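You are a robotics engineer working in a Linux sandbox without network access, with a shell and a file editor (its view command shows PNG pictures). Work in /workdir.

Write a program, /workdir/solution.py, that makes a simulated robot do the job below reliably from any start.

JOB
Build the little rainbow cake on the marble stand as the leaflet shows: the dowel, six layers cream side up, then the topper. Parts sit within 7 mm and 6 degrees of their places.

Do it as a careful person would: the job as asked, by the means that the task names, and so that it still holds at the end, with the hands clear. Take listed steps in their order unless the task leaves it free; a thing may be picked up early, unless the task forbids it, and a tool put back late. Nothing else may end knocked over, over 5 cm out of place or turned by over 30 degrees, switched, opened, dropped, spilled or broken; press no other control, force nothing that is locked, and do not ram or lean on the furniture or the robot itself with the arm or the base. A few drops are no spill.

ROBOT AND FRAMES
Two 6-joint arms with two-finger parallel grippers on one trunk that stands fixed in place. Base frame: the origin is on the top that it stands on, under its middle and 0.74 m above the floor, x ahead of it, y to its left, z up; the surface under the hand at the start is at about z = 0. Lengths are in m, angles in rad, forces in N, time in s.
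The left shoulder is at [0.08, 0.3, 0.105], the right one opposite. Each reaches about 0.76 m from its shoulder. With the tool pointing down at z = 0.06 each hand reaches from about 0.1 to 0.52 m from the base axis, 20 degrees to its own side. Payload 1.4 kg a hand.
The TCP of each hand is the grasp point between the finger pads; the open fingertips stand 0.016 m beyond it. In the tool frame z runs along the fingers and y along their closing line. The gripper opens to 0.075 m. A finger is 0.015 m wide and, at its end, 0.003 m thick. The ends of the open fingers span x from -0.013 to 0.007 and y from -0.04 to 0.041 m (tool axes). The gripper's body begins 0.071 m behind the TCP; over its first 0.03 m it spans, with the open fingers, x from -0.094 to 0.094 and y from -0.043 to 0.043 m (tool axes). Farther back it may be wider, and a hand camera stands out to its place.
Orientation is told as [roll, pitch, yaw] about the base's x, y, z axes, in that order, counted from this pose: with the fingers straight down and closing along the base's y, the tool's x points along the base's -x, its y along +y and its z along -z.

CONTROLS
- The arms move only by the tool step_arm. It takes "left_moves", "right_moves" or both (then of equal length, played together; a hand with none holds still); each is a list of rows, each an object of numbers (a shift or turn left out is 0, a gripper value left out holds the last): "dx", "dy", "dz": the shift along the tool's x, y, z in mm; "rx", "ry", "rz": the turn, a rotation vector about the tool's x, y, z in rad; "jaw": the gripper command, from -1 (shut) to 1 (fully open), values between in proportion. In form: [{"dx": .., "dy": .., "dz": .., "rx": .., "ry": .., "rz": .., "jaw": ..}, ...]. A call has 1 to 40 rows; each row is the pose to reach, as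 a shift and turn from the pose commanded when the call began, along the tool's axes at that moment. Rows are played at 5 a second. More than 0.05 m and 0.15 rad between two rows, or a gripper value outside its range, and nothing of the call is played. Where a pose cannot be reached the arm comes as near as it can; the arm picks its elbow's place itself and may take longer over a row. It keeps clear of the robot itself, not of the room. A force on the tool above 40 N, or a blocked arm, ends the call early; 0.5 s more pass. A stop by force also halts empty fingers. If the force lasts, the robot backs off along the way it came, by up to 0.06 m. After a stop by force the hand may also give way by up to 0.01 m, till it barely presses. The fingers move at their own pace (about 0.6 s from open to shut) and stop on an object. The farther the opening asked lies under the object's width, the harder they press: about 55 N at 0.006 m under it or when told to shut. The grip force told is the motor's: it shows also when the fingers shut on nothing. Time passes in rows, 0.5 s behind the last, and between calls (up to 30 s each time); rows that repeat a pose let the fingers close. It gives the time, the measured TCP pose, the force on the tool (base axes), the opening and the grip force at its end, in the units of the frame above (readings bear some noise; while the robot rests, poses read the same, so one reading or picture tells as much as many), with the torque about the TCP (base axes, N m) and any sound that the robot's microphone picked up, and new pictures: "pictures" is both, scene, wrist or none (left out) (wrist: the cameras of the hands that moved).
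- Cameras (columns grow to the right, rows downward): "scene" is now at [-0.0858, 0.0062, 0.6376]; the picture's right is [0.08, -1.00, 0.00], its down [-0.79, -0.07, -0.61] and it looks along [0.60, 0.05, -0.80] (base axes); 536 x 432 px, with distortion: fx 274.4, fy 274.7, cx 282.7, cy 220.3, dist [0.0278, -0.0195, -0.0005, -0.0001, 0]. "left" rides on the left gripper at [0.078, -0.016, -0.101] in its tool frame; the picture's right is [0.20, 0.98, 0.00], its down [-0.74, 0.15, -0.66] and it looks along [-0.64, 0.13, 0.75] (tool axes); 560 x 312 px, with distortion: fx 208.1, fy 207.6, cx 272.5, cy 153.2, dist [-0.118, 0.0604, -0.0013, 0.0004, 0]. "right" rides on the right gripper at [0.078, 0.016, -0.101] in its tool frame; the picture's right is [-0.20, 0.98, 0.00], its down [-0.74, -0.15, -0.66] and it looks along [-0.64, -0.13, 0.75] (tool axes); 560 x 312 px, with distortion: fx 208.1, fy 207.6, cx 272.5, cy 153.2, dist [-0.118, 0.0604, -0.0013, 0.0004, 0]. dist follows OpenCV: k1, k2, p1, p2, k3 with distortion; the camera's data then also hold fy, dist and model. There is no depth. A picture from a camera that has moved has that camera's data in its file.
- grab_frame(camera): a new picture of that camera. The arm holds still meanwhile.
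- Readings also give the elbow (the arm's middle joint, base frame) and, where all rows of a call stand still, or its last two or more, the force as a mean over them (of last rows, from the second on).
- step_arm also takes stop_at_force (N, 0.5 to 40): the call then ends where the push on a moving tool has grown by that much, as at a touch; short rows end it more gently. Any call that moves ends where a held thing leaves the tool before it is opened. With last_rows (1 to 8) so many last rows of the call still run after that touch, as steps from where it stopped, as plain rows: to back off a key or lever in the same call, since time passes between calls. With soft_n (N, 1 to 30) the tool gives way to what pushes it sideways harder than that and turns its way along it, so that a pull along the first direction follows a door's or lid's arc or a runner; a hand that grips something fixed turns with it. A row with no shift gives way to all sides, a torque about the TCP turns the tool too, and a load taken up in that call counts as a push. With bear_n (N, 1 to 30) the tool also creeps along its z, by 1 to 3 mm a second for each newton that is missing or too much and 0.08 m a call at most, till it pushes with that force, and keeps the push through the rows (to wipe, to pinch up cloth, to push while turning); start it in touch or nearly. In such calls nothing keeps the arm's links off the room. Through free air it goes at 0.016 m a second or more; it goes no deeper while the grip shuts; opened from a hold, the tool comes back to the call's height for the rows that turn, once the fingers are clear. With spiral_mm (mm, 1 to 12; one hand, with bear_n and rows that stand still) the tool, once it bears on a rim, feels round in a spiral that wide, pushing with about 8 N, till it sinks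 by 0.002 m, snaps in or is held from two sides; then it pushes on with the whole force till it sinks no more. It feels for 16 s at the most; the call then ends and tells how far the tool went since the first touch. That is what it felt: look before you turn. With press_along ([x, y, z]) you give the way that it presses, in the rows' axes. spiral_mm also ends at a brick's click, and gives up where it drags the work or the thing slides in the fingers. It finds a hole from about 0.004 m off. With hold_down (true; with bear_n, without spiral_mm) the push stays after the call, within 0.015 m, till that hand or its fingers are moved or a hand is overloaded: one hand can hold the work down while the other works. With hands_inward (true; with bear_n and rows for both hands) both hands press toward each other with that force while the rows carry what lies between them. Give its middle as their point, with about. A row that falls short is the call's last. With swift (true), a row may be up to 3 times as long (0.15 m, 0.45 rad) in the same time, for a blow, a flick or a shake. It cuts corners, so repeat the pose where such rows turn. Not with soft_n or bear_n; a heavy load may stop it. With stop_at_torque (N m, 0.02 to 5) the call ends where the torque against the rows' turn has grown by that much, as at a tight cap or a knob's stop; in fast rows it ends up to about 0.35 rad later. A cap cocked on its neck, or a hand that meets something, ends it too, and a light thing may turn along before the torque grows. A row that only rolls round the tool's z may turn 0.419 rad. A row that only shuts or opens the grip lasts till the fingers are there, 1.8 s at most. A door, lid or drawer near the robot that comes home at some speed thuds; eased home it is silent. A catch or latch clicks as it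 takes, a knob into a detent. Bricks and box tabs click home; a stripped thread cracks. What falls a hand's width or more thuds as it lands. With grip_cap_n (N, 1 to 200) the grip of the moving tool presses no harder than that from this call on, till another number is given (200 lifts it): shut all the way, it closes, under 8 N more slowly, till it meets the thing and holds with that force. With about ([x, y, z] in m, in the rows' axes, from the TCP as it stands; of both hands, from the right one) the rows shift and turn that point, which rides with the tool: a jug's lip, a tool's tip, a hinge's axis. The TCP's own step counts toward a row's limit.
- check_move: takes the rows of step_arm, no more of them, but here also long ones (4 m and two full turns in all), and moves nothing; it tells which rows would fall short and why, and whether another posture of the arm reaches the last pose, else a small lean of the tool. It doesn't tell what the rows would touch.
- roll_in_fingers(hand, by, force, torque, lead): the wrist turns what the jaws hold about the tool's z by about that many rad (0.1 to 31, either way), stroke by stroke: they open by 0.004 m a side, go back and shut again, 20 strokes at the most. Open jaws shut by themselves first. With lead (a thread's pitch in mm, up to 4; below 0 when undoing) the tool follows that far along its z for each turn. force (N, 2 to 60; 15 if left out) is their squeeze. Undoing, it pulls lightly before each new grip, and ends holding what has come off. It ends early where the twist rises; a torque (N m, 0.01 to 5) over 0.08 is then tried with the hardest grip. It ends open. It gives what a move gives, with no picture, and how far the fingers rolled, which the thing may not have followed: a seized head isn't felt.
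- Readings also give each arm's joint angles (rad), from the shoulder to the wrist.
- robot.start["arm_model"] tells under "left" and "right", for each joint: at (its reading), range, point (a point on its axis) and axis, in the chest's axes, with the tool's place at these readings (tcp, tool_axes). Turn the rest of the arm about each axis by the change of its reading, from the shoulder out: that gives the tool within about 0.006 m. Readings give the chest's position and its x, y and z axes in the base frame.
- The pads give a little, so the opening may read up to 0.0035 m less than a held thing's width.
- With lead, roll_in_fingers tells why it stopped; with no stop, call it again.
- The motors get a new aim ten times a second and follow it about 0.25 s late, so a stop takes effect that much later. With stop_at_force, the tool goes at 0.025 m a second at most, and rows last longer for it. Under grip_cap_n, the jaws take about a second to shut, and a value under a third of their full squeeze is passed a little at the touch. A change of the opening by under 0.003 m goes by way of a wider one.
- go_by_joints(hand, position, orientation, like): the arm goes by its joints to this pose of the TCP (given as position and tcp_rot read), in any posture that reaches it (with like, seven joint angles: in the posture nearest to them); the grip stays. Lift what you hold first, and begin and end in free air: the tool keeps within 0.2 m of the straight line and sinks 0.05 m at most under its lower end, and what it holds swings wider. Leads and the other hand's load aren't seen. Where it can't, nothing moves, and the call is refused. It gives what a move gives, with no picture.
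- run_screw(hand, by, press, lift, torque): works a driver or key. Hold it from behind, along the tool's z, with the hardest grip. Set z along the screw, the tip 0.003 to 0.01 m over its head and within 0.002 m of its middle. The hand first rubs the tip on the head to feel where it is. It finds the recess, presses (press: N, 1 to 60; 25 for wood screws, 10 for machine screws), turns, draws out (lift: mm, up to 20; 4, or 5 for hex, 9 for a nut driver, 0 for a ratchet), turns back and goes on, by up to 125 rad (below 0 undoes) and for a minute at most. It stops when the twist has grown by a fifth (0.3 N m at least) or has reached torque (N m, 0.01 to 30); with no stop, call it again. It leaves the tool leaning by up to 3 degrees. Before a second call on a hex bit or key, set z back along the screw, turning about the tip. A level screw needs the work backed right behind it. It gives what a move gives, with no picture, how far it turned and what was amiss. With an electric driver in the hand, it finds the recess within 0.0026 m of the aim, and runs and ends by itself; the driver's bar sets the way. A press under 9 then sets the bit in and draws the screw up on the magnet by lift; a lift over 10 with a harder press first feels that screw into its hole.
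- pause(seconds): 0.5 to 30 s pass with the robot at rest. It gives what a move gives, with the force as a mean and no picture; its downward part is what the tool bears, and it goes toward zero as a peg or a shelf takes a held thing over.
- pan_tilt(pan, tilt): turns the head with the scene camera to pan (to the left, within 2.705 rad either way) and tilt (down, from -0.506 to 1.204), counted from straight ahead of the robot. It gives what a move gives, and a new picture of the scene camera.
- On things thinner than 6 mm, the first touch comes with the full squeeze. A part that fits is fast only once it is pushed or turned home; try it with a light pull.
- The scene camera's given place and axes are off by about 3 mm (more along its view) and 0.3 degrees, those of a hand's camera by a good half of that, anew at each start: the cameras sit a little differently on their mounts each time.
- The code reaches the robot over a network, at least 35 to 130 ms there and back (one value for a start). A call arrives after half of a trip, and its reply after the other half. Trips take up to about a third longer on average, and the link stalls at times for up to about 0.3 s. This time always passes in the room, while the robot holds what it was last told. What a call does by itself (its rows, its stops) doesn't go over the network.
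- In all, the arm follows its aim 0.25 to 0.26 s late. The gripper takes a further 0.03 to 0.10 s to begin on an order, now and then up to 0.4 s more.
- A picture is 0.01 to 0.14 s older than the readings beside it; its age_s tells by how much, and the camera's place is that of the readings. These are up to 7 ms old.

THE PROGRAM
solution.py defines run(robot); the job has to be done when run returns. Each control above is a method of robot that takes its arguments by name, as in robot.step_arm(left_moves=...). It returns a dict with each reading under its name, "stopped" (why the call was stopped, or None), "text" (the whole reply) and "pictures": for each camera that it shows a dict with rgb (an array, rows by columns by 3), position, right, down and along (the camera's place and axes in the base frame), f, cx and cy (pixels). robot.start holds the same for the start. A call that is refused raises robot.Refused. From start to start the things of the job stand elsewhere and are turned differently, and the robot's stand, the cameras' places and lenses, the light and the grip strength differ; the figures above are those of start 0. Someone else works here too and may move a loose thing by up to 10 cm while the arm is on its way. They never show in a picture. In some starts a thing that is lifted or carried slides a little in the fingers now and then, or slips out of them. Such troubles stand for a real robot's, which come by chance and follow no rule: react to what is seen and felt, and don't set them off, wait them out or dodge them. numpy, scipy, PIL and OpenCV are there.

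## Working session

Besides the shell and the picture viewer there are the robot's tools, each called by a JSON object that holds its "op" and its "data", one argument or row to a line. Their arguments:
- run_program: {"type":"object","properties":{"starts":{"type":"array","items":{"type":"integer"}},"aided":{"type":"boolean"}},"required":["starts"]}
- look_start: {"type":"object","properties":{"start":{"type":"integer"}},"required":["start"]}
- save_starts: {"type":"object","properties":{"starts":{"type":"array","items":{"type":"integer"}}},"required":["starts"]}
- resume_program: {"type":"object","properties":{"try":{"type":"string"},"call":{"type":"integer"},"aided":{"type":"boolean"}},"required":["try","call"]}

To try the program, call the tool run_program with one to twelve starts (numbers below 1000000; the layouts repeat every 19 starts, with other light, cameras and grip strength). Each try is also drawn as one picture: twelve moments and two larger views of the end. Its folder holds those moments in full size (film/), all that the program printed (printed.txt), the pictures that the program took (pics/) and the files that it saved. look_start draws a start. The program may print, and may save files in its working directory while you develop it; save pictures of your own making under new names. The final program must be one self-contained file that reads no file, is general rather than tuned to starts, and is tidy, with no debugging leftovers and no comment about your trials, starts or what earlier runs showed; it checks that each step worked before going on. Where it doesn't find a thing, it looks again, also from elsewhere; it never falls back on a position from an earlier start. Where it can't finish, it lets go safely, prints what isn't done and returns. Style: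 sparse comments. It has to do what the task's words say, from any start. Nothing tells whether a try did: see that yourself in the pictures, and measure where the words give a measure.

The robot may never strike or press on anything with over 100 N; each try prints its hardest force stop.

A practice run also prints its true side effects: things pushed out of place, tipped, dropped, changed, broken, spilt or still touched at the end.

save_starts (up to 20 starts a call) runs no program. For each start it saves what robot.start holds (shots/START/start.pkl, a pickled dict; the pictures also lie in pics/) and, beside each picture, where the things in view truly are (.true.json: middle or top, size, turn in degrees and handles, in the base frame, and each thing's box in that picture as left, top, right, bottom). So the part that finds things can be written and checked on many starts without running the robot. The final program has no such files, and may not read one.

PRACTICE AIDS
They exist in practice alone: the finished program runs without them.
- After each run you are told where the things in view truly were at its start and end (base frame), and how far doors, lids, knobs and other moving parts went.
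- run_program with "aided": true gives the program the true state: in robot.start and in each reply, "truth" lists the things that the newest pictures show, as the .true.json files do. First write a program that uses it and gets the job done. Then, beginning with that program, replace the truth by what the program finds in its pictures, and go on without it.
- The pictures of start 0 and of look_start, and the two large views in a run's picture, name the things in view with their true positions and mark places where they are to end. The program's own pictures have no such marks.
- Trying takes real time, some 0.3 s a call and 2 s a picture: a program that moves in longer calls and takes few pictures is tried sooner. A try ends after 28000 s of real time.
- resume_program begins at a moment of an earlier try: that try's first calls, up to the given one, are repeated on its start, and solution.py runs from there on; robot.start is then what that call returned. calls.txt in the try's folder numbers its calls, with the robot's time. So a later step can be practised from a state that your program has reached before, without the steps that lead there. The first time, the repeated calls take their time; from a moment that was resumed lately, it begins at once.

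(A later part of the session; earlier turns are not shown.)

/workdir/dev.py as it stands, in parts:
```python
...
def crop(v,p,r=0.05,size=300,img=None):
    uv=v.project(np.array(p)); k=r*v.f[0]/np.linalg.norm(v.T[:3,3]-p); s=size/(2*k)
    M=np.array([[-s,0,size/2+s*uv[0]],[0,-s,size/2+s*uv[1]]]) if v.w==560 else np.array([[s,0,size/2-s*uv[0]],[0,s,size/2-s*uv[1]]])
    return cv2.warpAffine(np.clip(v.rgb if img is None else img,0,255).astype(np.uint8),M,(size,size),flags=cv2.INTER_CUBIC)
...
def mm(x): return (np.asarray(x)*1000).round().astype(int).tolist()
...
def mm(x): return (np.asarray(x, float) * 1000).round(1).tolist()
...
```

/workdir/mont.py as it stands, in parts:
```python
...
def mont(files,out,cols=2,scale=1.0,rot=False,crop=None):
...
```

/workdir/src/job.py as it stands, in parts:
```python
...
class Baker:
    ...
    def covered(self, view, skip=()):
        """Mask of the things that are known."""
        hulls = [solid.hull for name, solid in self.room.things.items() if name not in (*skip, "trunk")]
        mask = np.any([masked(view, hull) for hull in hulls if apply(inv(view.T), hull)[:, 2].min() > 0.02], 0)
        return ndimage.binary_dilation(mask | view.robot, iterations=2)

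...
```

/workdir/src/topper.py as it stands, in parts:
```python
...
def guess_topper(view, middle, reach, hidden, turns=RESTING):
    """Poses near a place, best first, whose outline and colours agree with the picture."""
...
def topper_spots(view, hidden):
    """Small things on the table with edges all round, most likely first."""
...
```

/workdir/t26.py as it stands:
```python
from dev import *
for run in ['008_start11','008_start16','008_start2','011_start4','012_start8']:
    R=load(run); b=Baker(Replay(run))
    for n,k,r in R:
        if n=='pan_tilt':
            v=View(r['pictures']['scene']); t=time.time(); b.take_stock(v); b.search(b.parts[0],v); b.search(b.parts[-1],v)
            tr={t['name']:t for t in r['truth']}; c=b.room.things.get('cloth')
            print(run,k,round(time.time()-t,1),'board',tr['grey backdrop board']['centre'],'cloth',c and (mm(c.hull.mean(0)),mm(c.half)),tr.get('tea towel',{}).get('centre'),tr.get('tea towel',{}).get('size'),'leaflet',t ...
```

```bash
cd /workdir && sed -i "s/tr={t\['name'\]:t for t in r\['truth'\]}/tr=shot(int(run.split('start')[1]))[1]/" t26.py && cat >> t26.py <<'E'
    m=b.covered(v,['topper','stand']); im=v.rgb.copy(); im[m]=im[m]*.6+[0,0,100]; ims.append(im.clip(0,255).astype(np.uint8)); ims.append(crop(v,np.array(tr['rainbow topper']['centre']),.1,432))
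    hid=b.covered(v,['topper','stand']); print('   spots',[(mm(p[:2]),round(guess_topper(v,p,.024,hid)[0].match)) for p in topper_spots(v,hid)])
mont(ims[:6],'v/a.png',4,.9)
E
sed -i '1a ims=[]' t26.py; python3 t26.py | grep -v "new place" | sed 's/np.float..//g' | cut -c1-260
```

```text
[0] stock ([290.0, -40.0, 4.0], (0.61)) (array([0.4825, 0.225 , 0.002 ]), (1.7945983)) (array([ 0.235, -0.065,  0.042]), (0.31672782))
[0] search dowel ([397.5, -212.5, 14.0], [0.0, 0.0, 1000.0]) ('TRUE', [400, -215, 74], 0, -90.0)
[0] search topper None ('TRUE', [495, -288, 20], 125, -39.0)
008_start11 {'pan': 0, 'tilt': 0.95} 4.6 board [0.289, -0.045, 0.004] cloth ([255.4, 439.6, 30.0], [125.2, 57.3, 30.0]) [0.236, 0.447, 0.022] None leaflet [0.575, 0.217, 0.133]
   spots [([472.5, -277.5], 98), ([235.0, -517.5], 64), ([177.5, -85.0], 46), ([287.5, -620.0], 64), ([162.5, 577.5], 57), ([292.5, -12.5], 44), ([647.5, 567.5], 55), ([250.0, -480.0], 63)]
[0] stock ([352.5, -122.5, 4.0], (0.4)) (array([0.5325, 0.1575, 0.002 ]), (1.9134153)) (array([ 0.3475, -0.13  ,  0.042 ]), (0.32173663))
[0] search dowel ([452.5, -297.5, 14.0], [0.0, 0.0, 1000.0]) ('TRUE', [451, -300, 74], 0, -90.0)
[0] topper guess [542.1, -165.1, -0.4] 207
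[0] search topper ([541.4, -164.9, 0.3], [694.7, 0.0, 719.3]) ('TRUE', [554, -164, 23], 44, 70.0)
008_start16 {'pan': 0, 'tilt': 0.95} 4.6 board [0.341, -0.13, 0.004] cloth ([296.1, 339.9, 30.0], [121.3, 71.6, 30.0]) [0.285, 0.347, 0.021] None leaflet [0.623, 0.158, 0.133]
   spots [([292.5, -152.5], 64), ([570.0, -170.0], 207), ([292.5, -620.0], 29), ([110.0, 587.5], 44), ([185.0, 227.5], 44), ([357.5, -57.5], 43), ([477.5, 232.5], 49), ([362.5, -135.0], 38)]
[0] stock ([342.5, 22.5, 4.0], (0.56)) (array([0.52 , 0.26 , 0.002]), (1.7719651)) (array([0.3375, 0.0225, 0.042 ]), (0.32255906))
[0] search dowel ([445.0, -147.5, 14.0], [0.0, 0.0, 1000.0]) ('TRUE', [451, -150, 74], 0, -90.0)
[0] search topper None ('TRUE', [391, -150, 39], 0, -131.0)
008_start2 {'pan': 0, 'tilt': 0.95} 4.9 board [0.341, 0.02, 0.004] cloth ([307.9, 486.5, 30.0], [116.7, 56.1, 30.0]) [0.284, 0.496, 0.021] None leaflet [0.616, 0.26, 0.133]
   spots [([502.5, -27.5], 17), ([502.5, -2.5], 15), ([175.0, -332.5], 37), ([282.5, 5.0], 58), ([685.0, 605.0], 62), ([102.5, 640.0], 54), ([377.5, -160.0], 79), ([177.5, 370.0], 43)]
[0] stock ([350.0, -27.5, 4.0], (0.45)) (array([0.535, 0.195, 0.002]), (1.8280474)) (array([ 0.365 , -0.0325,  0.042 ]), (0.32741717))
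[0] search dowel ([457.5, -202.5, 14.0], [0.0, 0.0, 1000.0]) ('TRUE', [451, -200, 74], 0, -90.0)
[0] topper guess [529.9, -152.1, 4.1] 176
[0] search topper ([530.9, -152.4, 3.1], [120.6, -684.1, 719.3]) ('TRUE', [529, -177, 23], 44, 176.0)
011_start4 {'pan': 0.0, 'tilt': 0.95} 4.3 board [0.341, -0.03, 0.004] cloth ([291.4, 451.6, 30.0], [128.3, 81.3, 30.0]) [0.285, 0.447, 0.021] None leaflet [0.623, 0.192, 0.133]
   spots [([532.5, -182.5], 176), ([307.5, -32.5], 58), ([180.0, -380.0], 45), ([710.0, 570.0], 60), ([375.0, -35.0], 6), ([182.5, 330.0], 30), ([290.0, -620.0], 52), ([290.0, 657.5], 28)]
[0] stock ([340.0, -32.5, 4.0], (0.5)) (array([0.53 , 0.245, 0.002]), (1.8945462)) (array([ 0.395 , -0.0475,  0.042 ]), (0.3476143))
[0] search dowel ([457.5, -202.5, 14.0], [0.0, 0.0, 1000.0]) ('TRUE', [451, -205, 74], 0, -89.0)
[0] topper guess [314.8, -207.2, 3.4] 268
[0] search topper ([311.7, -205.6, 8.0], [0.0, 0.0, 1000.0]) ('TRUE', [313, -211, 39], 0, -53.0)
012_start8 {'pan': 0.0, 'tilt': 0.95} 3.8 board [0.338, -0.036, 0.004] cloth ([285.1, 459.0, 30.0], [128.8, 85.0, 30.0]) [0.285, 0.447, 0.021] None leaflet [0.624, 0.236, 0.133]
   spots [([307.5, -192.5], 268), ([402.5, 20.0], 67), ([170.0, 325.0], 44), ([177.5, -385.0], 43), ([285.0, 655.0], 37), ([292.5, -617.5], 45), ([632.5, 580.0], 9), ([465.0, 335.0], 62)]
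```

View /workdir/v/a.png

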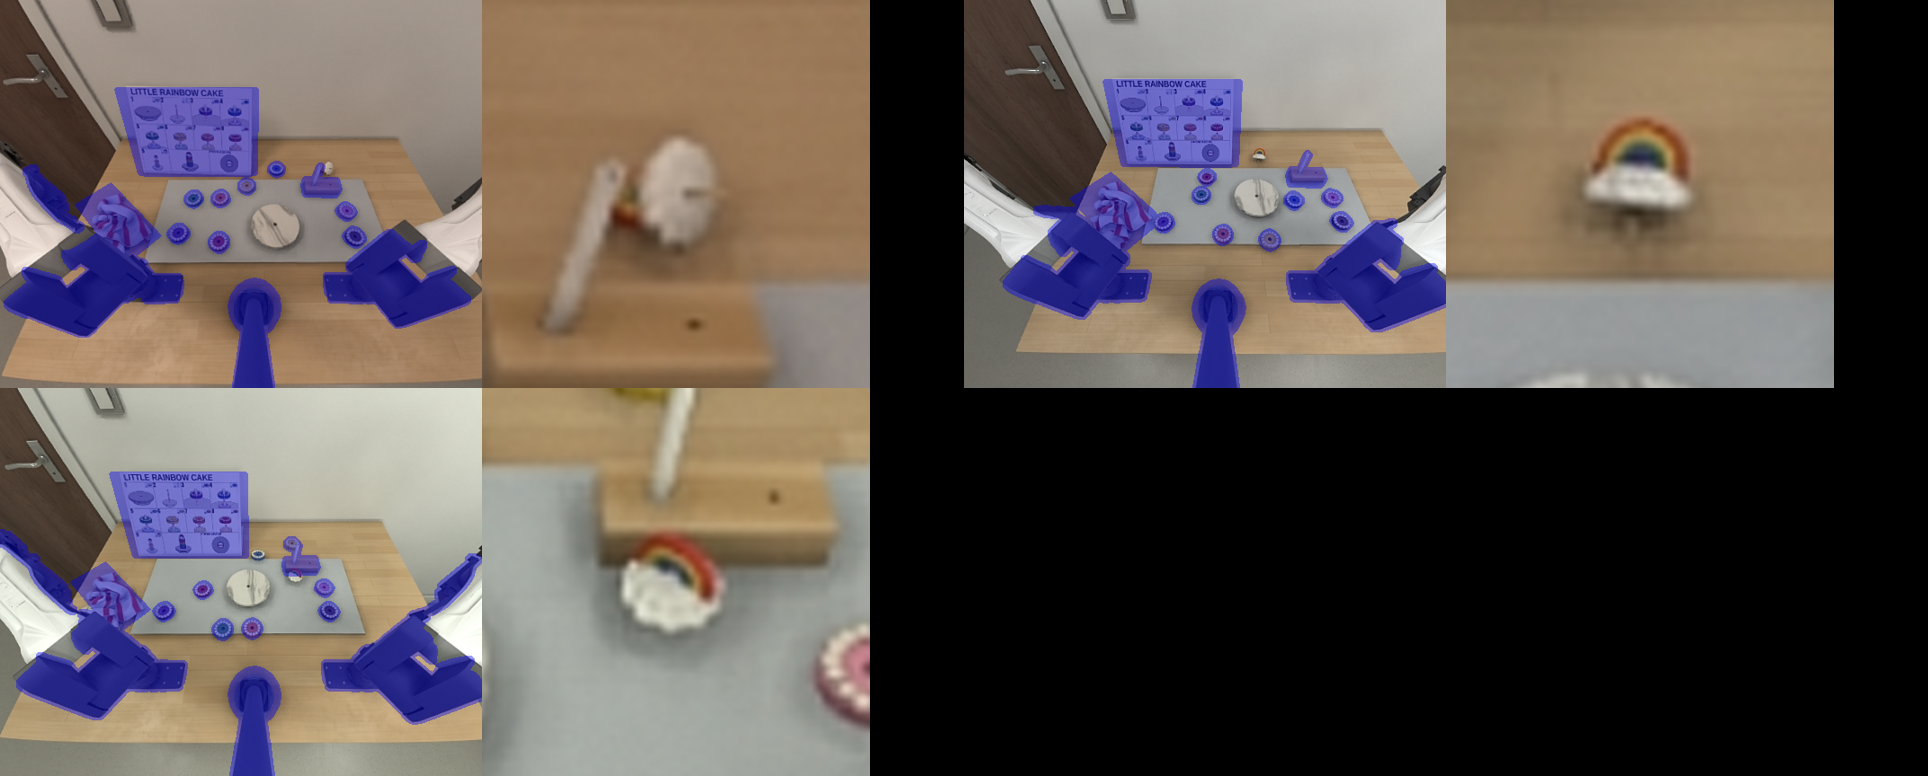

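```bash
cd /workdir && ls && wc -l src/*.py && cat src/job.py
```

```text
__pycache__
build.sh
det0.pkl
det1.pkl
dev.py
ed.py
kin0.py
mont.py
pics
runs
shots
solution.py
src
src_old1
src_old2
start0
t1.py
t10.py
t11.py
t12.py
t13.py
t14.py
t15.py
t16.py
t17.py
t18.py
t19.py
t2.py
t20.py
t21.py
t22.py
t23.py
t24.py
t25.py
t26.py
t3.py
t4.py
t5.py
t6.py
t7.py
t8.py
t9.py
top_fit.pkl
top_scene.pkl
v
ws.py
  280 src/arm.py
   52 src/cam.py
   31 src/exp_base.py
  295 src/find.py
  381 src/job.py
  144 src/kin.py
  115 src/parts.py
  149 src/plan.py
   62 src/rec.py
  219 src/render.py
   88 src/room.py
   89 src/topper.py
 1905 total


PARKED = (-0.45, 0.25, 0.19, 0.5, 0.0)
LOOKOUTS = [(0.1, 0.2, 0.16, 0.3, 0.9), (0.6, 0.2, 0.15, 0.22, -0.6), (0.75, 0.24, 0.17, 0.55, 0.1)]


def posture(arm, inward, reach, z, lean, twist):
    """Joint angles for a pose told from the arm's foot, the same for both arms but mirrored."""
    sense = -np.sign(arm.chain.foot[1])
    p = np.r_[arm.chain.foot[:2], z] + turn(UP, sense * inward)[:, 0] * reach
    return arm.solve(pose(tool_axes(sense * (inward + twist), lean), p), 0.01)


class Baker:
    def __init__(self, robot):
        self.rig = Rig(robot)
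        self.arms, self.room = self.rig.arms, Room(self.rig)
        self.calibration = Calibration(self.arms)
        self.parts = [Dowel("dowel", 0), *(Layer(name, k) for k, name in enumerate(ORDER, 1)), Topper("topper", len(ORDER) + 1)]
        self.placed = 0
        self.marks, self.mouths, self.practised = {}, {}, set()
        self.busy = self.hold = self.width = None

    def go(self, arm, goal, opening=None, insist=True):
        """Travel through free air; with insist, the other arm makes way if it has to."""
        if not reached(goal):
            raise Trouble("a pose is out of reach")
        if np.abs(goal - arm.aim).max() < 0.02 and abs((opening or arm.opening) - arm.opening) < 0.003:
            return
        other, widest = self.rig.other(arm), max(opening or 0, arm.opening)
        rows, lack = self.room.route(arm, arm.aim, goal, widest)
        if insist and (lack > 0.006 or apart(arm.body(goal, widest), other.body(other.q)) < 0.025):
            self.go(other, posture(other, *PARKED), insist=False)
            rows, lack = self.room.route(arm, arm.aim, goal, widest)
        if lack > 0:
            log('way', arm.side, len(rows), 'lack', mm(lack))
        if lack > 0.02:
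            raise Trouble("there is no clear way")
        self.rig.move(arm, rows, goal, opening=opening)

    def park(self):
        for arm in sorted(self.arms, key=lambda arm: arm is self.busy):
            self.go(arm, posture(arm, *PARKED), insist=False)

    def mouth(self):
        return self.calibration.x[self.marks["mouth"]].copy()

    def note_cake(self, stand):
        things, self.room.stand = self.room.things, stand
        things["stand"] = Cylinder(pose(p=stand * [1, 1, 0]), STAND_R, STAND_TOP)
        if self.placed:
            things["dowel"] = Cylinder(pose(p=stand), 0.009, POLE)
            crown = (self.placed == len(self.parts)) * (TOPPER_H - PIN_L - LAYER_H)
            things["cake"] = Cylinder(pose(p=stand), LAYER_R, (self.placed - 1) * LAYER_H + crown)

    def note_part(self, part, T):
        middle = apply(T, part.middle)
        R = swing(T[:3, 2], UP) @ T[:3, :3] if T[2, 2] > np.cos(part.plumb) else T[:3, :3]
        part.T = pose(R, middle - R @ part.middle)
        self.room.things[part.name] = part.solid()

    def note_layers(self, view, layers, gate):
        """Keep the loose layers as solids and as landmarks; one that lies farther off than gate has been moved."""
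        sighted = []
        for name, found in layers.items():
            top, mark = apply(found.T, SPONGE_H * UP), self.marks.get(name)
            if name in ORDER[:max(self.placed - 1, 0)] or found.match < 0.85 and mark:
                continue
            if mark is None or norm(top - self.calibration.x[mark]) > gate + 0.15 * norm(top - view.T[:3, 3]) ** 2:
                log('new place of', name, mm(found.p))
                level = 0.003 if -0.008 < self.room.off_board(top) < 0.04 or view.arm else 0.0007
                self.marks[name] = self.calibration.landmark(top, [0.006, 0.006, level])
                self.room.things[name] = Cylinder(found.T, LAYER_R, LAYER_H)
                if name in ORDER:
                    self.note_part(self.parts[1 + ORDER.index(name)], found.T)
            sighted.append((self.marks[name], top, True))
        if view.arm:
            self.calibration.add(view, sighted)

    def covered(self, view, skip=()):
        """Mask of the things that are known."""
        hulls = [solid.hull for name, solid in self.room.things.items() if name not in (*skip, "trunk")]
        mask = np.any([masked(view, hull) for hull in hulls if apply(inv(view.T), hull)[:, 2].min() > 0.02], 0)
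        return ndimage.binary_dilation(mask | view.robot, iterations=2)

    def take_stock(self, view):
        """Enter the furniture, the stand and the layers that a picture of the scene camera shows."""
        room, board, leaflet = self.room, find_board(view), find_leaflet(view)
        if board:
            room.board = Box(board.T, BOARD_HALF)
        if leaflet:
            slant = np.arctan(LEAFLET_SLOPE)
            room.things["leaflet"] = Box(pose(turn(LEFT, slant), leaflet_corners(leaflet[0]).mean(0)),
                                         [0.004, LEAFLET_W / 2, LEAFLET_H / 2 / np.cos(slant)])
            view.robot |= masked(view, leaflet_corners(leaflet[0], 0.02))
        stand = find_stand(view)
        log('stock', board and (mm(board.p), round(board.match, 2)), leaflet, stand)
        if stand and (room.stand is None or norm(stand[0] - room.stand) > 0.015):
            self.note_cake(stand[0])
            self.marks["mouth"] = self.calibration.landmark(stand[0] + (self.placed > 0) * POLE * UP, [0.007, 0.007, 0.0007])
            self.practised.clear()
        if room.board and room.stand is not None:
            self.note_layers(view, find_layers(view, room, ([0.01, 0.01, 0.0005], 0.2)), -0.06)
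            cloth = find_cloth(view, self.covered(view, ["cloth"]))
            if cloth:
                room.things["cloth"] = cloth
            return True

    def search(self, part, view):
        found = part.search(view, self.room, self.covered(view, [part.name, "stand"]))
        log('search', part.name, found and (mm(found.p), mm(found.axis)), truth(part))
        if found:
            self.note_part(part, found.T)
        return found

    def survey(self, wanted):
        """Look over the table, from more places as long as a wanted part is missing; returns those still missing."""
        self.park()
        for pan in (0.0, -0.5, 0.5):
            view = self.rig.overlook(pan)
            if self.take_stock(view):
                wanted = [part for part in wanted if not self.search(part, view)]
                if not wanted:
                    break
        if not self.room.board or self.room.stand is None:
            raise Trouble("the board with the stand is not to be seen")
        return wanted

    def calibrate(self):
        views = {arm: [] for arm in self.arms}
        for spec in LOOKOUTS:
            paths = {arm: spaced(arm, [arm.aim, posture(arm, *spec)]) for arm in views}
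            self.rig.play({arm: np.vstack([path, path[-1]]) for arm, path in paths.items()})
            for arm in views:
                views[arm].append(self.rig.look(arm))
        for arm in views:
            arm.find_mount(views[arm])
            for view in views[arm]:
                layers = find_layers(view, self.room)
                self.note_layers(view, {name: layers[name] for name in layers if name in self.marks}, 0.07)
        self.calibration.solve((200, 50, 20, 10, 5, 5))

    def inspect(self, arm, part):
        """Measure the part from close by."""
        view = self.rig.look(arm)
        layers = find_layers(view, self.room)
        found = layers.get(part.name) or part.spot(view, part.T)
        log('spot', found and (mm(found.p), mm(found.axis), round(found.match, 2)), 'was', mm(part.T[:3, 3]), truth(part))
        if not found:
            raise Trouble("it is not where it was")
        self.note_layers(view, layers, 0.016)
        self.calibration.solve()
        self.note_part(part, arm.tool() @ arm.mount @ inv(view.T) @ found.T)

    def pick(self, part, planner):
        rig, arm = self.rig, None
        for _ in range(4):
            option = planner.choose(arm)
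            if option.arm is None:
                raise Trouble("there is no way to grasp it")
            grasp, width = part.grasps[option.index], part.widths[option.index]
            hover = part.backed(part.T @ grasp)
            log('choose', part.name, option.arm.side, round(option.cost, 2), 'lean', round(part.lean[option.index], 2), 'width', mm(width), 'q', option.arm.solve(part.T @ grasp))
            if option.arm is arm and norm((hover - arm.tool())[:3, 3]) < 0.03 and np.abs(hover - arm.tool()).max() < 0.3:
                break
            arm, other = option.arm, rig.other(option.arm)
            if apart(other.body(other.q), arm.body(planner.stations(arm, part.T @ grasp), WIDE)) < 0.05:
                self.go(other, posture(other, *PARKED), insist=False)
            self.busy = arm
            self.go(arm, arm.solve(hover, 0.04), gape(width))
            self.inspect(arm, part)
        else:
            raise Trouble("it does not stay in one place")
        if abs(arm.opening - gape(width)) > 0.004:
            rig.grip(arm, gape(width))
        rows = line(arm, arm.tool(), part.backed(part.T @ grasp, 0.7))
        for _ in range(3):
            rig.settle(arm, shaken(np.vstack([rows, line(arm, arm.tool(rows[-1]), part.T @ grasp)])))
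            view = rig.look(arm)
            found = part.spot(view, part.T) if part.number == 0 else part.track(view, part.T, 0.008)
            if not found:
                raise Trouble("it is not between the fingers")
            part.T = shifted(part.T, apply(found.T, part.middle) - apply(part.T, part.middle))
            off, rows = (inv(arm.tool()) @ part.T @ grasp)[:3, 3], [arm.q]
            log('at grasp', mm(found.p), mm(found.axis), round(found.match, 2), 'off', mm(off), 'lag', mm(arm.aim - arm.q))
            if np.all(np.abs(off) < [0.003, 0.004, 0.0033]):
                break
        hold = shifted(inv(arm.tool()) @ part.T, -off[1] * LEFT)
        rig.grip(arm, 0)
        log('opening', mm(arm.opening))
        if abs(arm.opening + 0.0013 - width) > 0.002 + 0.07 * width:
            raise Trouble("the fingers missed it")
        self.width = arm.opening
        self.note_hold(part, hold)
        self.room.things.pop(part.name, None)
        self.marks.pop(part.name, None)
        rig.glide(arm, shifted(arm.tool(), part.lift * UP), 0.006)

    def note_hold(self, part, hold):
        self.hold = hold
        self.busy.load = np.zeros((0, 3)) if hold is None else apply(hold, part.shape.hull)

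    def lower(self, goal, up, most):
        """Slide down to the goal, and on by at most that much till the part bears; returns how far it stays above."""
        arm = self.busy
        for beyond in np.minimum(np.arange(0.005, most + 0.006, 0.007), most):
            rows = line(arm, arm.tool(), shifted(goal, -beyond * up), 0.005)
            self.rig.move(arm, shaken(np.vstack([rows, [rows[-1]] * 4])))
            above = (arm.tool() - goal)[:3, 3] @ up
            log('lowered', mm((arm.tool() - goal)[:3, 3]), 'beyond', mm(beyond))
            if above + beyond > 0.0025:
                break
        return above

    def release(self, part):
        arm = self.busy
        T = arm.tool()
        self.rig.grip(arm, gape(self.width))
        self.note_hold(part, None)
        self.rig.glide(arm, part.backed(T), 0.01)

    def lay_down(self, part, T):
        arm = self.busy
        log('lay down at', mm(T[:3, 3]), mm(T[:3, 2]))
        self.go(arm, arm.solve(shifted(T @ inv(self.hold), part.lift * UP), 0.04))
        self.lower(T @ inv(self.hold), UP, 0.012)
        T = arm.tool() @ self.hold
        self.release(part)
        self.note_part(part, T)

    def sight(self, part, reach):
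        """Where both hands' cameras show the held part and the mouth of its place, in the holding arm's frame."""
        arm, seen, mouths, views = self.busy, [], [], []
        T = arm.tool() @ self.hold
        for a in (arm, self.rig.other(arm)):
            view = self.rig.look(a)
            mouth = find_mouth(view, part.number, self.mouths[a], reach, a is arm and masked(view, apply(T, part.shape.hull)))
            if not mouth:
                raise Trouble(f"the {a.side} hand does not see its place")
            self.mouths[a] = mouth.p
            found = part.track(view, shifted(T, mouth.p - self.mouths[arm]), 0.014)
            if not found:
                raise Trouble(f"the {a.side} hand does not see it in the fingers")
            T = found.T
            log('  ', a.side, 'held', mm(found.p), mm(found.axis), round(found.match, 2), 'mouth', mm(mouth.p), mm(mouth.axis), round(mouth.match, 2))
            seen.append(found), mouths.append(mouth), views.append(view)
        if part.number == 0 and seen[1].p[2] - mouths[1].p[2] > 0.018:
            seen[1] = Fit(slide_to_end(views[1], seen[1].T))
        rays, to = ([found.p - view.T[:3, 3] for found, view in zip(fits, views)] for fits in (mouths, seen))
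        sides = np.vstack([across(np.array(rays)), np.cross(across(rays[1]), unit(rays[1]))])
        offset = np.linalg.solve(sides, (sides * [*to, to[1]]).sum(1))
        axis, upright = (unit(np.cross(*np.cross([found.axis for found in fits], rays))) for fits in (seen, mouths))
        axis, upright = axis * np.sign(axis[2]), upright * np.sign(upright[2])
        rise = np.cross(sides[0], unit(rays[0]))
        log('   resid', mm(rise @ (to[0] - offset)))
        now = pose(swing(seen[0].axis, axis) @ seen[0].T[:3, :3], seen[0].p - rise @ (to[0] - offset) / rise[2] * UP)
        self.note_hold(part, inv(arm.tool()) @ now)
        self.mouths[arm], self.views = now[:3, 3] - offset, views
        return now, pose(swing(UP, upright), self.mouths[arm])

    def engage(self, part):
        """Line the part up over the mouth and sink it a little way in, by the shoulder alone so that it keeps its line."""
        rig, arm = self.rig, self.busy
        for attempt in range(9):
            now, mouth = self.sight(part, 0.01 if attempt else 0.03)
            offset, upright = (now - mouth)[:3, 3], swing(now[:3, 2], UP) @ now[:3, :3]
            _, joints, axes = arm.chain.frames(arm.q)
            sink = np.cross(axes[1], now[:3, 3] - joints[1])
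            miss = offset - sink * offset[2] / sink[2]
            log('offset', mm(offset), 'miss', mm(miss[:2]), 'axis', mm(now[:2, 2]), 'upright', mm(mouth[:2, 2]), 'mouth', mm(mouth[:3, 3]), truth(part), truth(self.parts[0]) if part.number else '')
            if norm(miss) < 0.0012 + 0.0001 * attempt and offset[2] < NEAR + 0.009 and norm(now[:2, 2]) < 0.05 + 0.005 * attempt:
                before, q = arm.tool(), arm.aim.copy()
                q[1] = arm.q[1] + STICTION[1] + (offset[2] + 0.01) / -sink[2]
                rig.move(arm, np.linspace(arm.aim, q, 9)[1:], q)
                depth = mouth[2, 3] - (arm.tool() @ self.hold)[2, 3]
                log('sunk to', mm(depth), 'lag', mm(arm.aim - arm.q))
                if depth > 0.0055:
                    return pose(upright, mouth[:3, 3]), mouth[:3, 2]
                rig.move(arm, np.linspace(arm.aim, arm.solve(shifted(before, 0.008 * UP), 0), 4)[1:])
            goal = pose(upright, mouth[:3, 3] + sink * NEAR / sink[2]) @ inv(self.hold)
            rig.settle(arm, shaken(line(arm, arm.tool(), goal))[:-1])
        raise Trouble("it will not go in")

    def place(self, part, planner):
        rig, arm, watcher = self.rig, self.busy, self.rig.other(self.busy)
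        grasps, widths = inv(self.hold)[None], np.array([self.width])
        (seat,), (cost,) = planner.seats(arm, grasps, widths)
        layover = planner.layover(arm, grasps, widths, np.zeros(1)) if cost > EASY else Option()
        log('seat cost', round(cost, 2), 'layover', round(layover.cost, 2))
        if layover.cost < cost:
            return self.lay_down(part, layover.T)
        if np.isinf(cost):
            raise Trouble("its place is out of reach")
        down, over = part.reach_down(grasps[0]), shifted(seat, HOVER * UP)
        tools = shifted(seat, along(UP, [HOVER, -down / 2, -down]))
        busy = arm.body(arm.solve(np.vstack([tools, part.backed(tools[1:])]), -1), gape(self.width))
        viewpoint = planner.viewpoint(watcher, planner.mouth + part.watched, busy, planner.mouth - (seat @ arm.mount)[:3, 3], part.slope)
        self.go(watcher, viewpoint, NARROW)
        self.go(arm, arm.solve(over, 0.04))
        self.go(watcher, viewpoint, NARROW, insist=False)
        self.mouths = {a: planner.mouth for a in self.arms}
        if arm in self.practised:
            rig.settle(arm, shaken(line(arm, arm.tool(), shifted(seat, (NEAR + 0.004) * UP))))
        T, up = self.engage(part)
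        for view in self.views:
            self.calibration.add(view, [(self.marks["mouth"], self.mouths[view.arm], view.arm is arm)])
        down = part.reach_down(inv(self.hold))
        above = self.lower(shifted(T, -down * up) @ inv(self.hold), up, 0.012 * (down >= part.depth))
        if down - above < min(0.014, part.depth - 0.005):
            raise Trouble("it does not slide home")
        self.release(part)
        if not self.confirm(part):
            raise Trouble("it does not sit in its place")
        self.practised.add(arm)
        return True

    def confirm(self, part):
        for arm in (self.rig.other(self.busy), self.busy):
            view = self.rig.look(arm)
            miss = part.seat_miss(view, self.mouths[arm])
            log('confirm', arm.side, miss is not None and mm(miss), truth(part))
            if miss is not None and norm(np.cross(miss, unit(self.mouths[arm] - view.T[:3, 3]))) < 0.007:
                return True

    def recover(self, part):
        """Get clear after a failed step and look round; tells whether the part is in its place after all."""
        arm = self.busy
        if self.hold is not None and arm.opening < 0.5 * self.width:
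            self.note_hold(part, None)
        if self.hold is not None:
            T = arm.tool() @ self.hold
            floor = self.mouth()[2] if self.mouths else BOARD + 0.03
            if T[2, 3] < floor + 0.02:
                self.rig.glide(arm, shifted(arm.tool(), (floor + 0.03 - T[2, 3]) * UP))
        elif arm and self.room.distance(apply(arm.tool(), 0.01 * UP)) < 0.02:
            self.width = max(arm.opening, 0.01)
            self.release(part)
        if self.hold is None and self.mouths and self.confirm(part):
            return True
        self.mouths = {}
        if self.survey([part] * (self.hold is None)):
            raise Trouble("it is nowhere to be seen")

    def add(self, part):
        failed = part.T is None
        for _ in range(8):
            try:
                if failed and self.recover(part):
                    return True
                failed, planner = False, Planner(self.room, part, self.mouth())
                if self.hold is None:
                    self.pick(part, planner)
                if self.place(part, planner):
                    return True
            except Trouble as trouble:
                failed = True
                print(f"{part.name}: {trouble}")
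                log('TROUBLE', part.name, trouble)
                trouble_hook(self)

    def build(self):
        if self.room.stand is None:
            for arm in self.arms:
                self.rig.anchor(arm, posture(arm, *PARKED))
            self.survey([self.parts[0], self.parts[-1]])
            self.calibrate()
        for part in self.parts[self.placed:]:
            if not self.add(part):
                break
            self.placed, self.mouths = self.placed + 1, {}
            self.calibration.solve()
            if part.number == 0:
                self.marks["mouth"] = self.calibration.landmark(self.mouth() + POLE * UP, [0.003, 0.003, 0.001])
                self.practised.clear()
            self.note_cake(self.mouth() - POLE * UP)
            checkpoint(self)
        self.park()


def run(robot):
    Baker(robot).build()
```

```bash
cd /workdir && cat src/parts.py src/plan.py
```

```text
HEADINGS, LEANS = circle(24), np.radians(np.arange(-177, 180, 6))


def grasp_poses(heading, lean, level, pad):
    R = tool_axes(heading, lean)
    return pose(R, along(UP, level) - R @ pad)


class Part:
    """A part of the cake. Its origin is the end that goes first onto or into its place, and its z points up there.

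    depth is how far it slides from the mouth of its place to its seat. grasps are tool poses in its own frame.
    """
    lift, back_off, plumb, slope = 0.03, 0.055, 0.08, 0.36

    def __init__(self, name, number):
        self.name, self.number, self.T = name, number, None

    def solid(self):
        return Cylinder(self.T, self.radius, self.height)

    def backed(self, tools, share=1.0):
        return tools @ pose(p=-share * self.back_off * UP)

    def reach_down(self, grasps):
        """How much of the depth the hand can follow."""
        return np.full(grasps.shape[:-2], self.depth)

    def seat_miss(self, view, mouth):
        """How far from its seat the picture shows the part; None if it isn't there."""
        top = mouth + (self.number == 0) * POLE * UP
        found = find_mouth(view, self.number + 1, top, 0.012)
        return found and found.p - top


class Layer(Part):
    shape, radius, height, middle = LAYER, LAYER_R, LAYER_H, LAYER_H / 2 * UP
    resting = tipped(*grid([0], [np.pi / 2], circle(12)))
    heading, lean = grid(HEADINGS, LEANS)
    level = 0.0075 + 0.0035 * np.sign(np.cos(lean))
    grasps = grasp_poses(heading, lean, level, [0, 0, 0.0097])
    widths, costs = np.full(len(lean), 2 * LAYER_R), 3 * np.minimum((lean - 0.66) ** 2, 1)

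    def __init__(self, name, number):
        super().__init__(name, number)
        self.depth = POLE - (number - 1) * LAYER_H
        self.watched = np.vstack([ring(LAYER_R, 0.045, 6), ring(LAYER_R, -self.depth - 0.005, 6)])

    def reach_down(self, grasps):
        rise = np.maximum(-grasps[..., 2, 2], 0.1)
        return np.minimum(self.depth, (inv(grasps)[..., 2, 3] - PALM - 0.006) / rise)

    def search(self, view, room, hidden):
        return find_layers(view, room).get(self.name)

    def spot(self, view, T):
        return self.track(view, T, 0.025)

    def track(self, view, T, reach):
        return track_layer(view, self.name, T, reach, (0.01, 0.1))


class Dowel(Part):
    shape, radius, height, middle = DOWEL, 0.009, DOWEL_L, DOWEL_L / 2 * UP
    resting = tipped(*grid([0], [np.pi / 2], circle(12)))
    lift, back_off, depth = 0.045, 0.065, SOCKET
    watched = np.vstack([ring(0.025, 0, 6), 0.075 * UP])
    heading, lean, level = grid(HEADINGS, LEANS[np.abs(np.sin(LEANS)) > 0.2], (0.06, 0.075, 0.1))
    grasps = grasp_poses(heading, lean, level, [-0.003, 0, 0.003])
    widths, costs = np.full(len(lean), 2 * DOWEL_R), 2 * np.minimum((lean - 0.62) ** 2, 1) + 30 * np.abs(level - 0.075)

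    def search(self, view, room, hidden):
        hole = find_dowel(view)
        if hole:
            room.things["rest"] = Box(find_rest(view, hole[0]), REST_HALF)
            return Fit(pose(p=np.r_[hole[0][:2], REST_DOWEL_TOP - DOWEL_L]))

    def spot(self, view, T):
        found = trace_dowel(view, T, REST_TOP - T[2, 3], 0.025, 0.06)
        return Fit(slide_to_foot(view, found.T, REST_TOP), found.match) if found.match > 0.4 else None

    def track(self, view, T, reach):
        return best_of([trace_dowel(view, T, 0, reach, 0.15)], 0.1)


class Topper(Part):
    shape, radius, height, middle = TOPPER, CLOUD_R, TOPPER_H, 0.03 * UP
    resting = tipped(*grid([0], [ON_PIN, ON_PIN + 0.28], circle(12)))
    back_off, depth, plumb, slope = 0.072, PIN_L, 0.2, 0.45
    watched = np.vstack([ring(LAYER_R, -LAYER_H, 6), ring(CLOUD_R, 0.075, 6)])
    heading, lean, level, widths = np.hstack([grid([0, np.pi], LEANS[(LEANS > -0.8) & (LEANS < 1.6)], [0.052], [ARCH_T]),
                                              grid(HEADINGS, LEANS, [0.0275], [2 * CLOUD_R])])
    grasps = grasp_poses(heading, lean, level, [0, 0, 0.008])
    costs = np.minimum((lean - 0.62) ** 2, 1) + (widths > ARCH_T) * 0.3

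    def search(self, view, room, hidden):
        return find_topper(view, room, hidden)

    def spot(self, view, T):
        guesses = guess_topper(view, apply(T, TOPPER_MIDDLE), 0.03, False, np.vstack([RESTING, [T[:3, :3]]]))
        log('   guesses', [(round(g.match), mm(g.axis)) for g in guesses[:3]])
        return best_of([fit(view, TOPPER, guess.T, (2, 1), (0.01, 0.1)) for guess in guesses[:3] if guess.match > 90], 0.5)

    def track(self, view, T, reach):
        return best_of([fit(view, TOPPER, guess.T, (2, 1), (0.005, 0.08)) for guess in seek(view, TOPPER, T, reach, count=2)], 0.45)

    def seat_miss(self, view, mouth):
        seat = mouth - PIN_L * UP
        guess = guess_topper(view, seat + TOPPER_MIDDLE, 0.012, False, turn(UP, circle(12, np.pi)))[0]
        found = fit(view, TOPPER, guess.T, (1,), (0.005, 0.05))
        log('   topper', round(guess.match), round(found.match, 2), mm(found.axis))
        if guess.match > 90 and abs(found.axis @ across(seat - view.T[:3, 3])) < 0.12:
            return apply(found.T, self.middle) - seat - self.middle


HOVER, NEAR = 0.038, 0.009
EASY, REGRASP = 3.0, 2.0
HAND_CORNERS = np.vstack([grid([0.097], (-0.03, 0.03), (-0.09, -0.125)).T, grid((-0.094, 0.007), (-0.045, 0.045), [-0.07]).T])
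# The room that each point of the hand and the links needs at a grasp: none at the fingertips.
MARGINS = np.r_[np.clip(0.2 * (norm(HAND - 0.016 * UP) - 0.008), 0, 0.012), np.full(60, 0.012)]


def gape(width):
    return np.minimum(width + 0.028, WIDE)


def across(ray):
    return unit(np.cross(ray, UP))


class Option:
    def __init__(self, cost=np.inf, arm=None, index=None, T=None):
        self.cost, self.arm, self.index, self.T = cost, arm, index, T

    def __lt__(self, other):
        return self.cost < other.cost


class Planner:
    """Chooses grasps and poses for one part by how strained and how cramped they are."""

    def __init__(self, room, part, mouth):
        self.room, self.part, self.mouth = room, part, mouth
        _, some, family = np.unique(np.c_[part.lean, part.level], True, True, axis=0)
        self.onward = {arm: part.costs + self.seats(arm, part.grasps[some], part.widths[some])[1][family.ravel()]
                       for arm in room.rig.arms}

    def clear_costs(self, arm, q, widths, skip=()):
        """q holds some stations for each grasp."""
        body = arm.body(q, gape(widths))[..., :len(MARGINS), :]
        room = (self.room.distance(body, (self.part.name, *skip)) - MARGINS).min((0, -1))
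        fits = (room > 0) & (self.room.height(body) > MARGINS).all((0, -1))
        return np.where(fits, (np.maximum(0.014 - room, 0) / 0.007) ** 2, np.inf)

    def seats(self, arm, grasps, widths):
        """The best tool pose for each grasp with the part at the mouth of its place, and its cost."""
        aside = np.linspace(-2.4, 2.4, 25)[:, None]
        yaws = arm.chain.bearing(self.mouth) + aside - angle_about(UP, LEFT, grasps[:, :3, 1])
        tools, down = pose(turn(UP, yaws), self.mouth) @ grasps, self.part.reach_down(grasps)
        seated = shifted(tools, along(-UP, down))
        q = arm.solve(np.array([shifted(tools, HOVER * UP), seated, self.part.backed(seated)]))
        costs = arm.strain(q).max(0) + 0.6 * aside ** 2 + (self.part.depth - down) / 0.015
        i = np.nonzero(np.isfinite(costs))
        costs[i] += 0.2 * self.clear_costs(arm, q[:, i[0], i[1]], widths[i[1]], ("dowel", "cake"))
        best = costs.argmin(0), np.arange(len(grasps))
        return tools[best], costs[best]

    def stations(self, arm, tools):
        return arm.solve(np.array([tools, self.part.backed(tools, 0.4), self.part.backed(tools), shifted(tools, self.part.lift * UP)]))

    def reach_costs(self, arm, tools):
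        costs = np.full(tools.shape[:-2], np.inf)
        i = apply(tools, HAND_CORNERS)[..., 2].min(-1) > 0.012
        i[i] = arm.leeway(arm.chain.ik(tools[i])).min(-1) > -0.05
        costs[i] = arm.strain(self.stations(arm, tools[i])).max(0)
        return costs

    def best_grasp(self, arm, T, grasps, widths, further):
        best, tools = Option(), T @ grasps
        costs, some = further.copy(), np.isfinite(further)
        costs[some] += self.reach_costs(arm, tools[some])
        for i in np.array_split(np.argsort(costs), 1 + len(costs) // 50):
            i = i[costs[i] < best.cost]
            if len(i):
                total = costs[i] + self.clear_costs(arm, self.stations(arm, tools[i]), widths[i])
                best = min(best, Option(total.min(), arm, i[total.argmin()], T))
        return best

    def free_places(self, arm):
        places = grid(np.arange(0.14, 0.5, 0.02), np.arange(-0.42, 0.43, 0.02), [BOARD]).T
        edge = self.room.off_board(places)
        places[edge > 0, 2] = 0
        room = np.minimum(self.room.distance(places + 0.01 * UP, [self.part.name]), 1.6 * np.abs(edge))
        reach = norm((places - arm.chain.foot)[:, :2])
        return places[[np.argmax(np.minimum(room, 0.11) - 0.5 * np.abs(reach - wanted)) for wanted in (0.22, 0.33)]]

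    def layover(self, arm, grasps, widths, so_far):
        """The best of these grasps for laying the part down so that it can be taken up in a better one, and that pose."""
        part = self.part
        turns = (turn(UP, circle(12))[:, None] @ np.vstack([part.resting, [part.T[:3, :3]]])).reshape(-1, 3, 3)
        origins = -np.c_[times(turns, part.middle)[:, :2], (part.shape.hull @ turns[:, 2].T).min(0)]
        poses = pose(turns, self.free_places(arm)[:, None] + origins).reshape(-1, 4, 4)
        bounds = (so_far + self.reach_costs(arm, poses[:, None] @ grasps)).min(1)
        useful, i = np.flatnonzero(self.onward[arm] < EASY)[::2], np.isfinite(bounds)
        again = self.onward[arm][useful] + self.reach_costs(arm, poses[i, None] @ part.grasps[useful])
        bounds[i] += again.min(1, initial=EASY)
        best = Option()
        for k in np.argsort(bounds)[:12]:
            if REGRASP + bounds[k] < best.cost:
                option = self.best_grasp(arm, poses[k], grasps, widths, so_far + REGRASP)
                option.cost += self.direct(poses[k]).cost
                best = min(best, option)
        return best

    def direct(self, T, bias=lambda arm: 0):
        return min(self.best_grasp(arm, T, self.part.grasps, self.part.widths, onward + bias(arm))
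                   for arm, onward in self.onward.items())

    def choose(self, present=None):
        """The arm and the grasp to take the part with; an arm that is present would rather not turn its hand."""
        part = self.part
        T = shifted(part.T, max(-self.room.height(apply(part.T, part.shape.hull)).min(), 0) * UP)
        tools = T @ part.grasps

        def bias(arm):
            turned = 3 - np.einsum("nij,ij->n", tools[:, :3, :3], arm.tool()[:3, :3])
            crossing = max(-np.sign(arm.chain.foot[1]) * T[1, 3], 0)
            return 4 * crossing - (arm is present) * 0.7 * (turned < 0.06)

        best = self.direct(T, bias)
        for arm in self.onward if best.cost > EASY else ():
            costs = self.reach_costs(arm, tools) + bias(arm)
            i = np.flatnonzero(costs + REGRASP < best.cost)
            costs = costs[i] + self.clear_costs(arm, self.stations(arm, tools[i]), part.widths[i])
            i, costs = i[costs + REGRASP < best.cost], costs[costs + REGRASP < best.cost]
            if len(i):
                some = slice(None, None, 1 + len(i) // 120)
                option = self.layover(arm, part.grasps[i[some]], part.widths[i[some]], costs[some])
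                if option < best:
                    best = Option(option.cost, arm, i[some][option.index], option.T)
        return best

    def viewpoint(self, arm, points, busy, beside, slope):
        """Joint angles at which this hand's camera sees the points from the side, clear of the busy arm."""
        around, far, rise, pan, dip = grid(np.linspace(-0.8, 0.8, 9), (0.19, 0.215, 0.24, 0.28), slope + np.array([-0.12, 0, 0.12]),
                                           np.linspace(-0.5, 0.5, 5), (0.05, 0.18, 0.3))
        heading = arm.chain.bearing(self.mouth) + around
        rays = turn(UP, heading) @ turn(LEFT, rise) @ AHEAD
        R = tool_axes(heading + pan, 0.85 - rise + dip)
        tools = pose(R, self.mouth - along(rays, far) - R @ arm.mount[:3, 3])
        q = arm.solve(tools)
        uv = arm.lens.pixels(apply(inv(tools @ arm.mount), points))
        free = ndimage.distance_transform_edt(np.pad(~arm.own_mask(NARROW)[1:-1, 1:-1], 1))
        shown = ndimage.map_coordinates(free, [uv[..., 1], uv[..., 0]], order=0).min(-1)
        costs = arm.strain(q) + 15 * far + 4 * (across(rays) @ across(beside)) ** 4 + 25 * (rise - slope) ** 2
        i = np.flatnonzero(reached(q) & (shown > 14))
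        room = self.room.room_for(arm.body(q[i], NARROW), busy)
        if not (room > 0.008).any():
            raise Trouble("the other hand has nowhere to watch from")
        j = np.argmin(costs[i] + (np.maximum(0.04 - room, 0) / 0.01) ** 2)
        log('viewpoint', arm.side, len(i), [float(x[i[j]].round(2)) for x in (around, far, rise, pan, dip)], 'room', mm(room[j]), 'cos', (across(rays[i[j]]) @ across(beside)).round(2))
        return q[i[j]]
```

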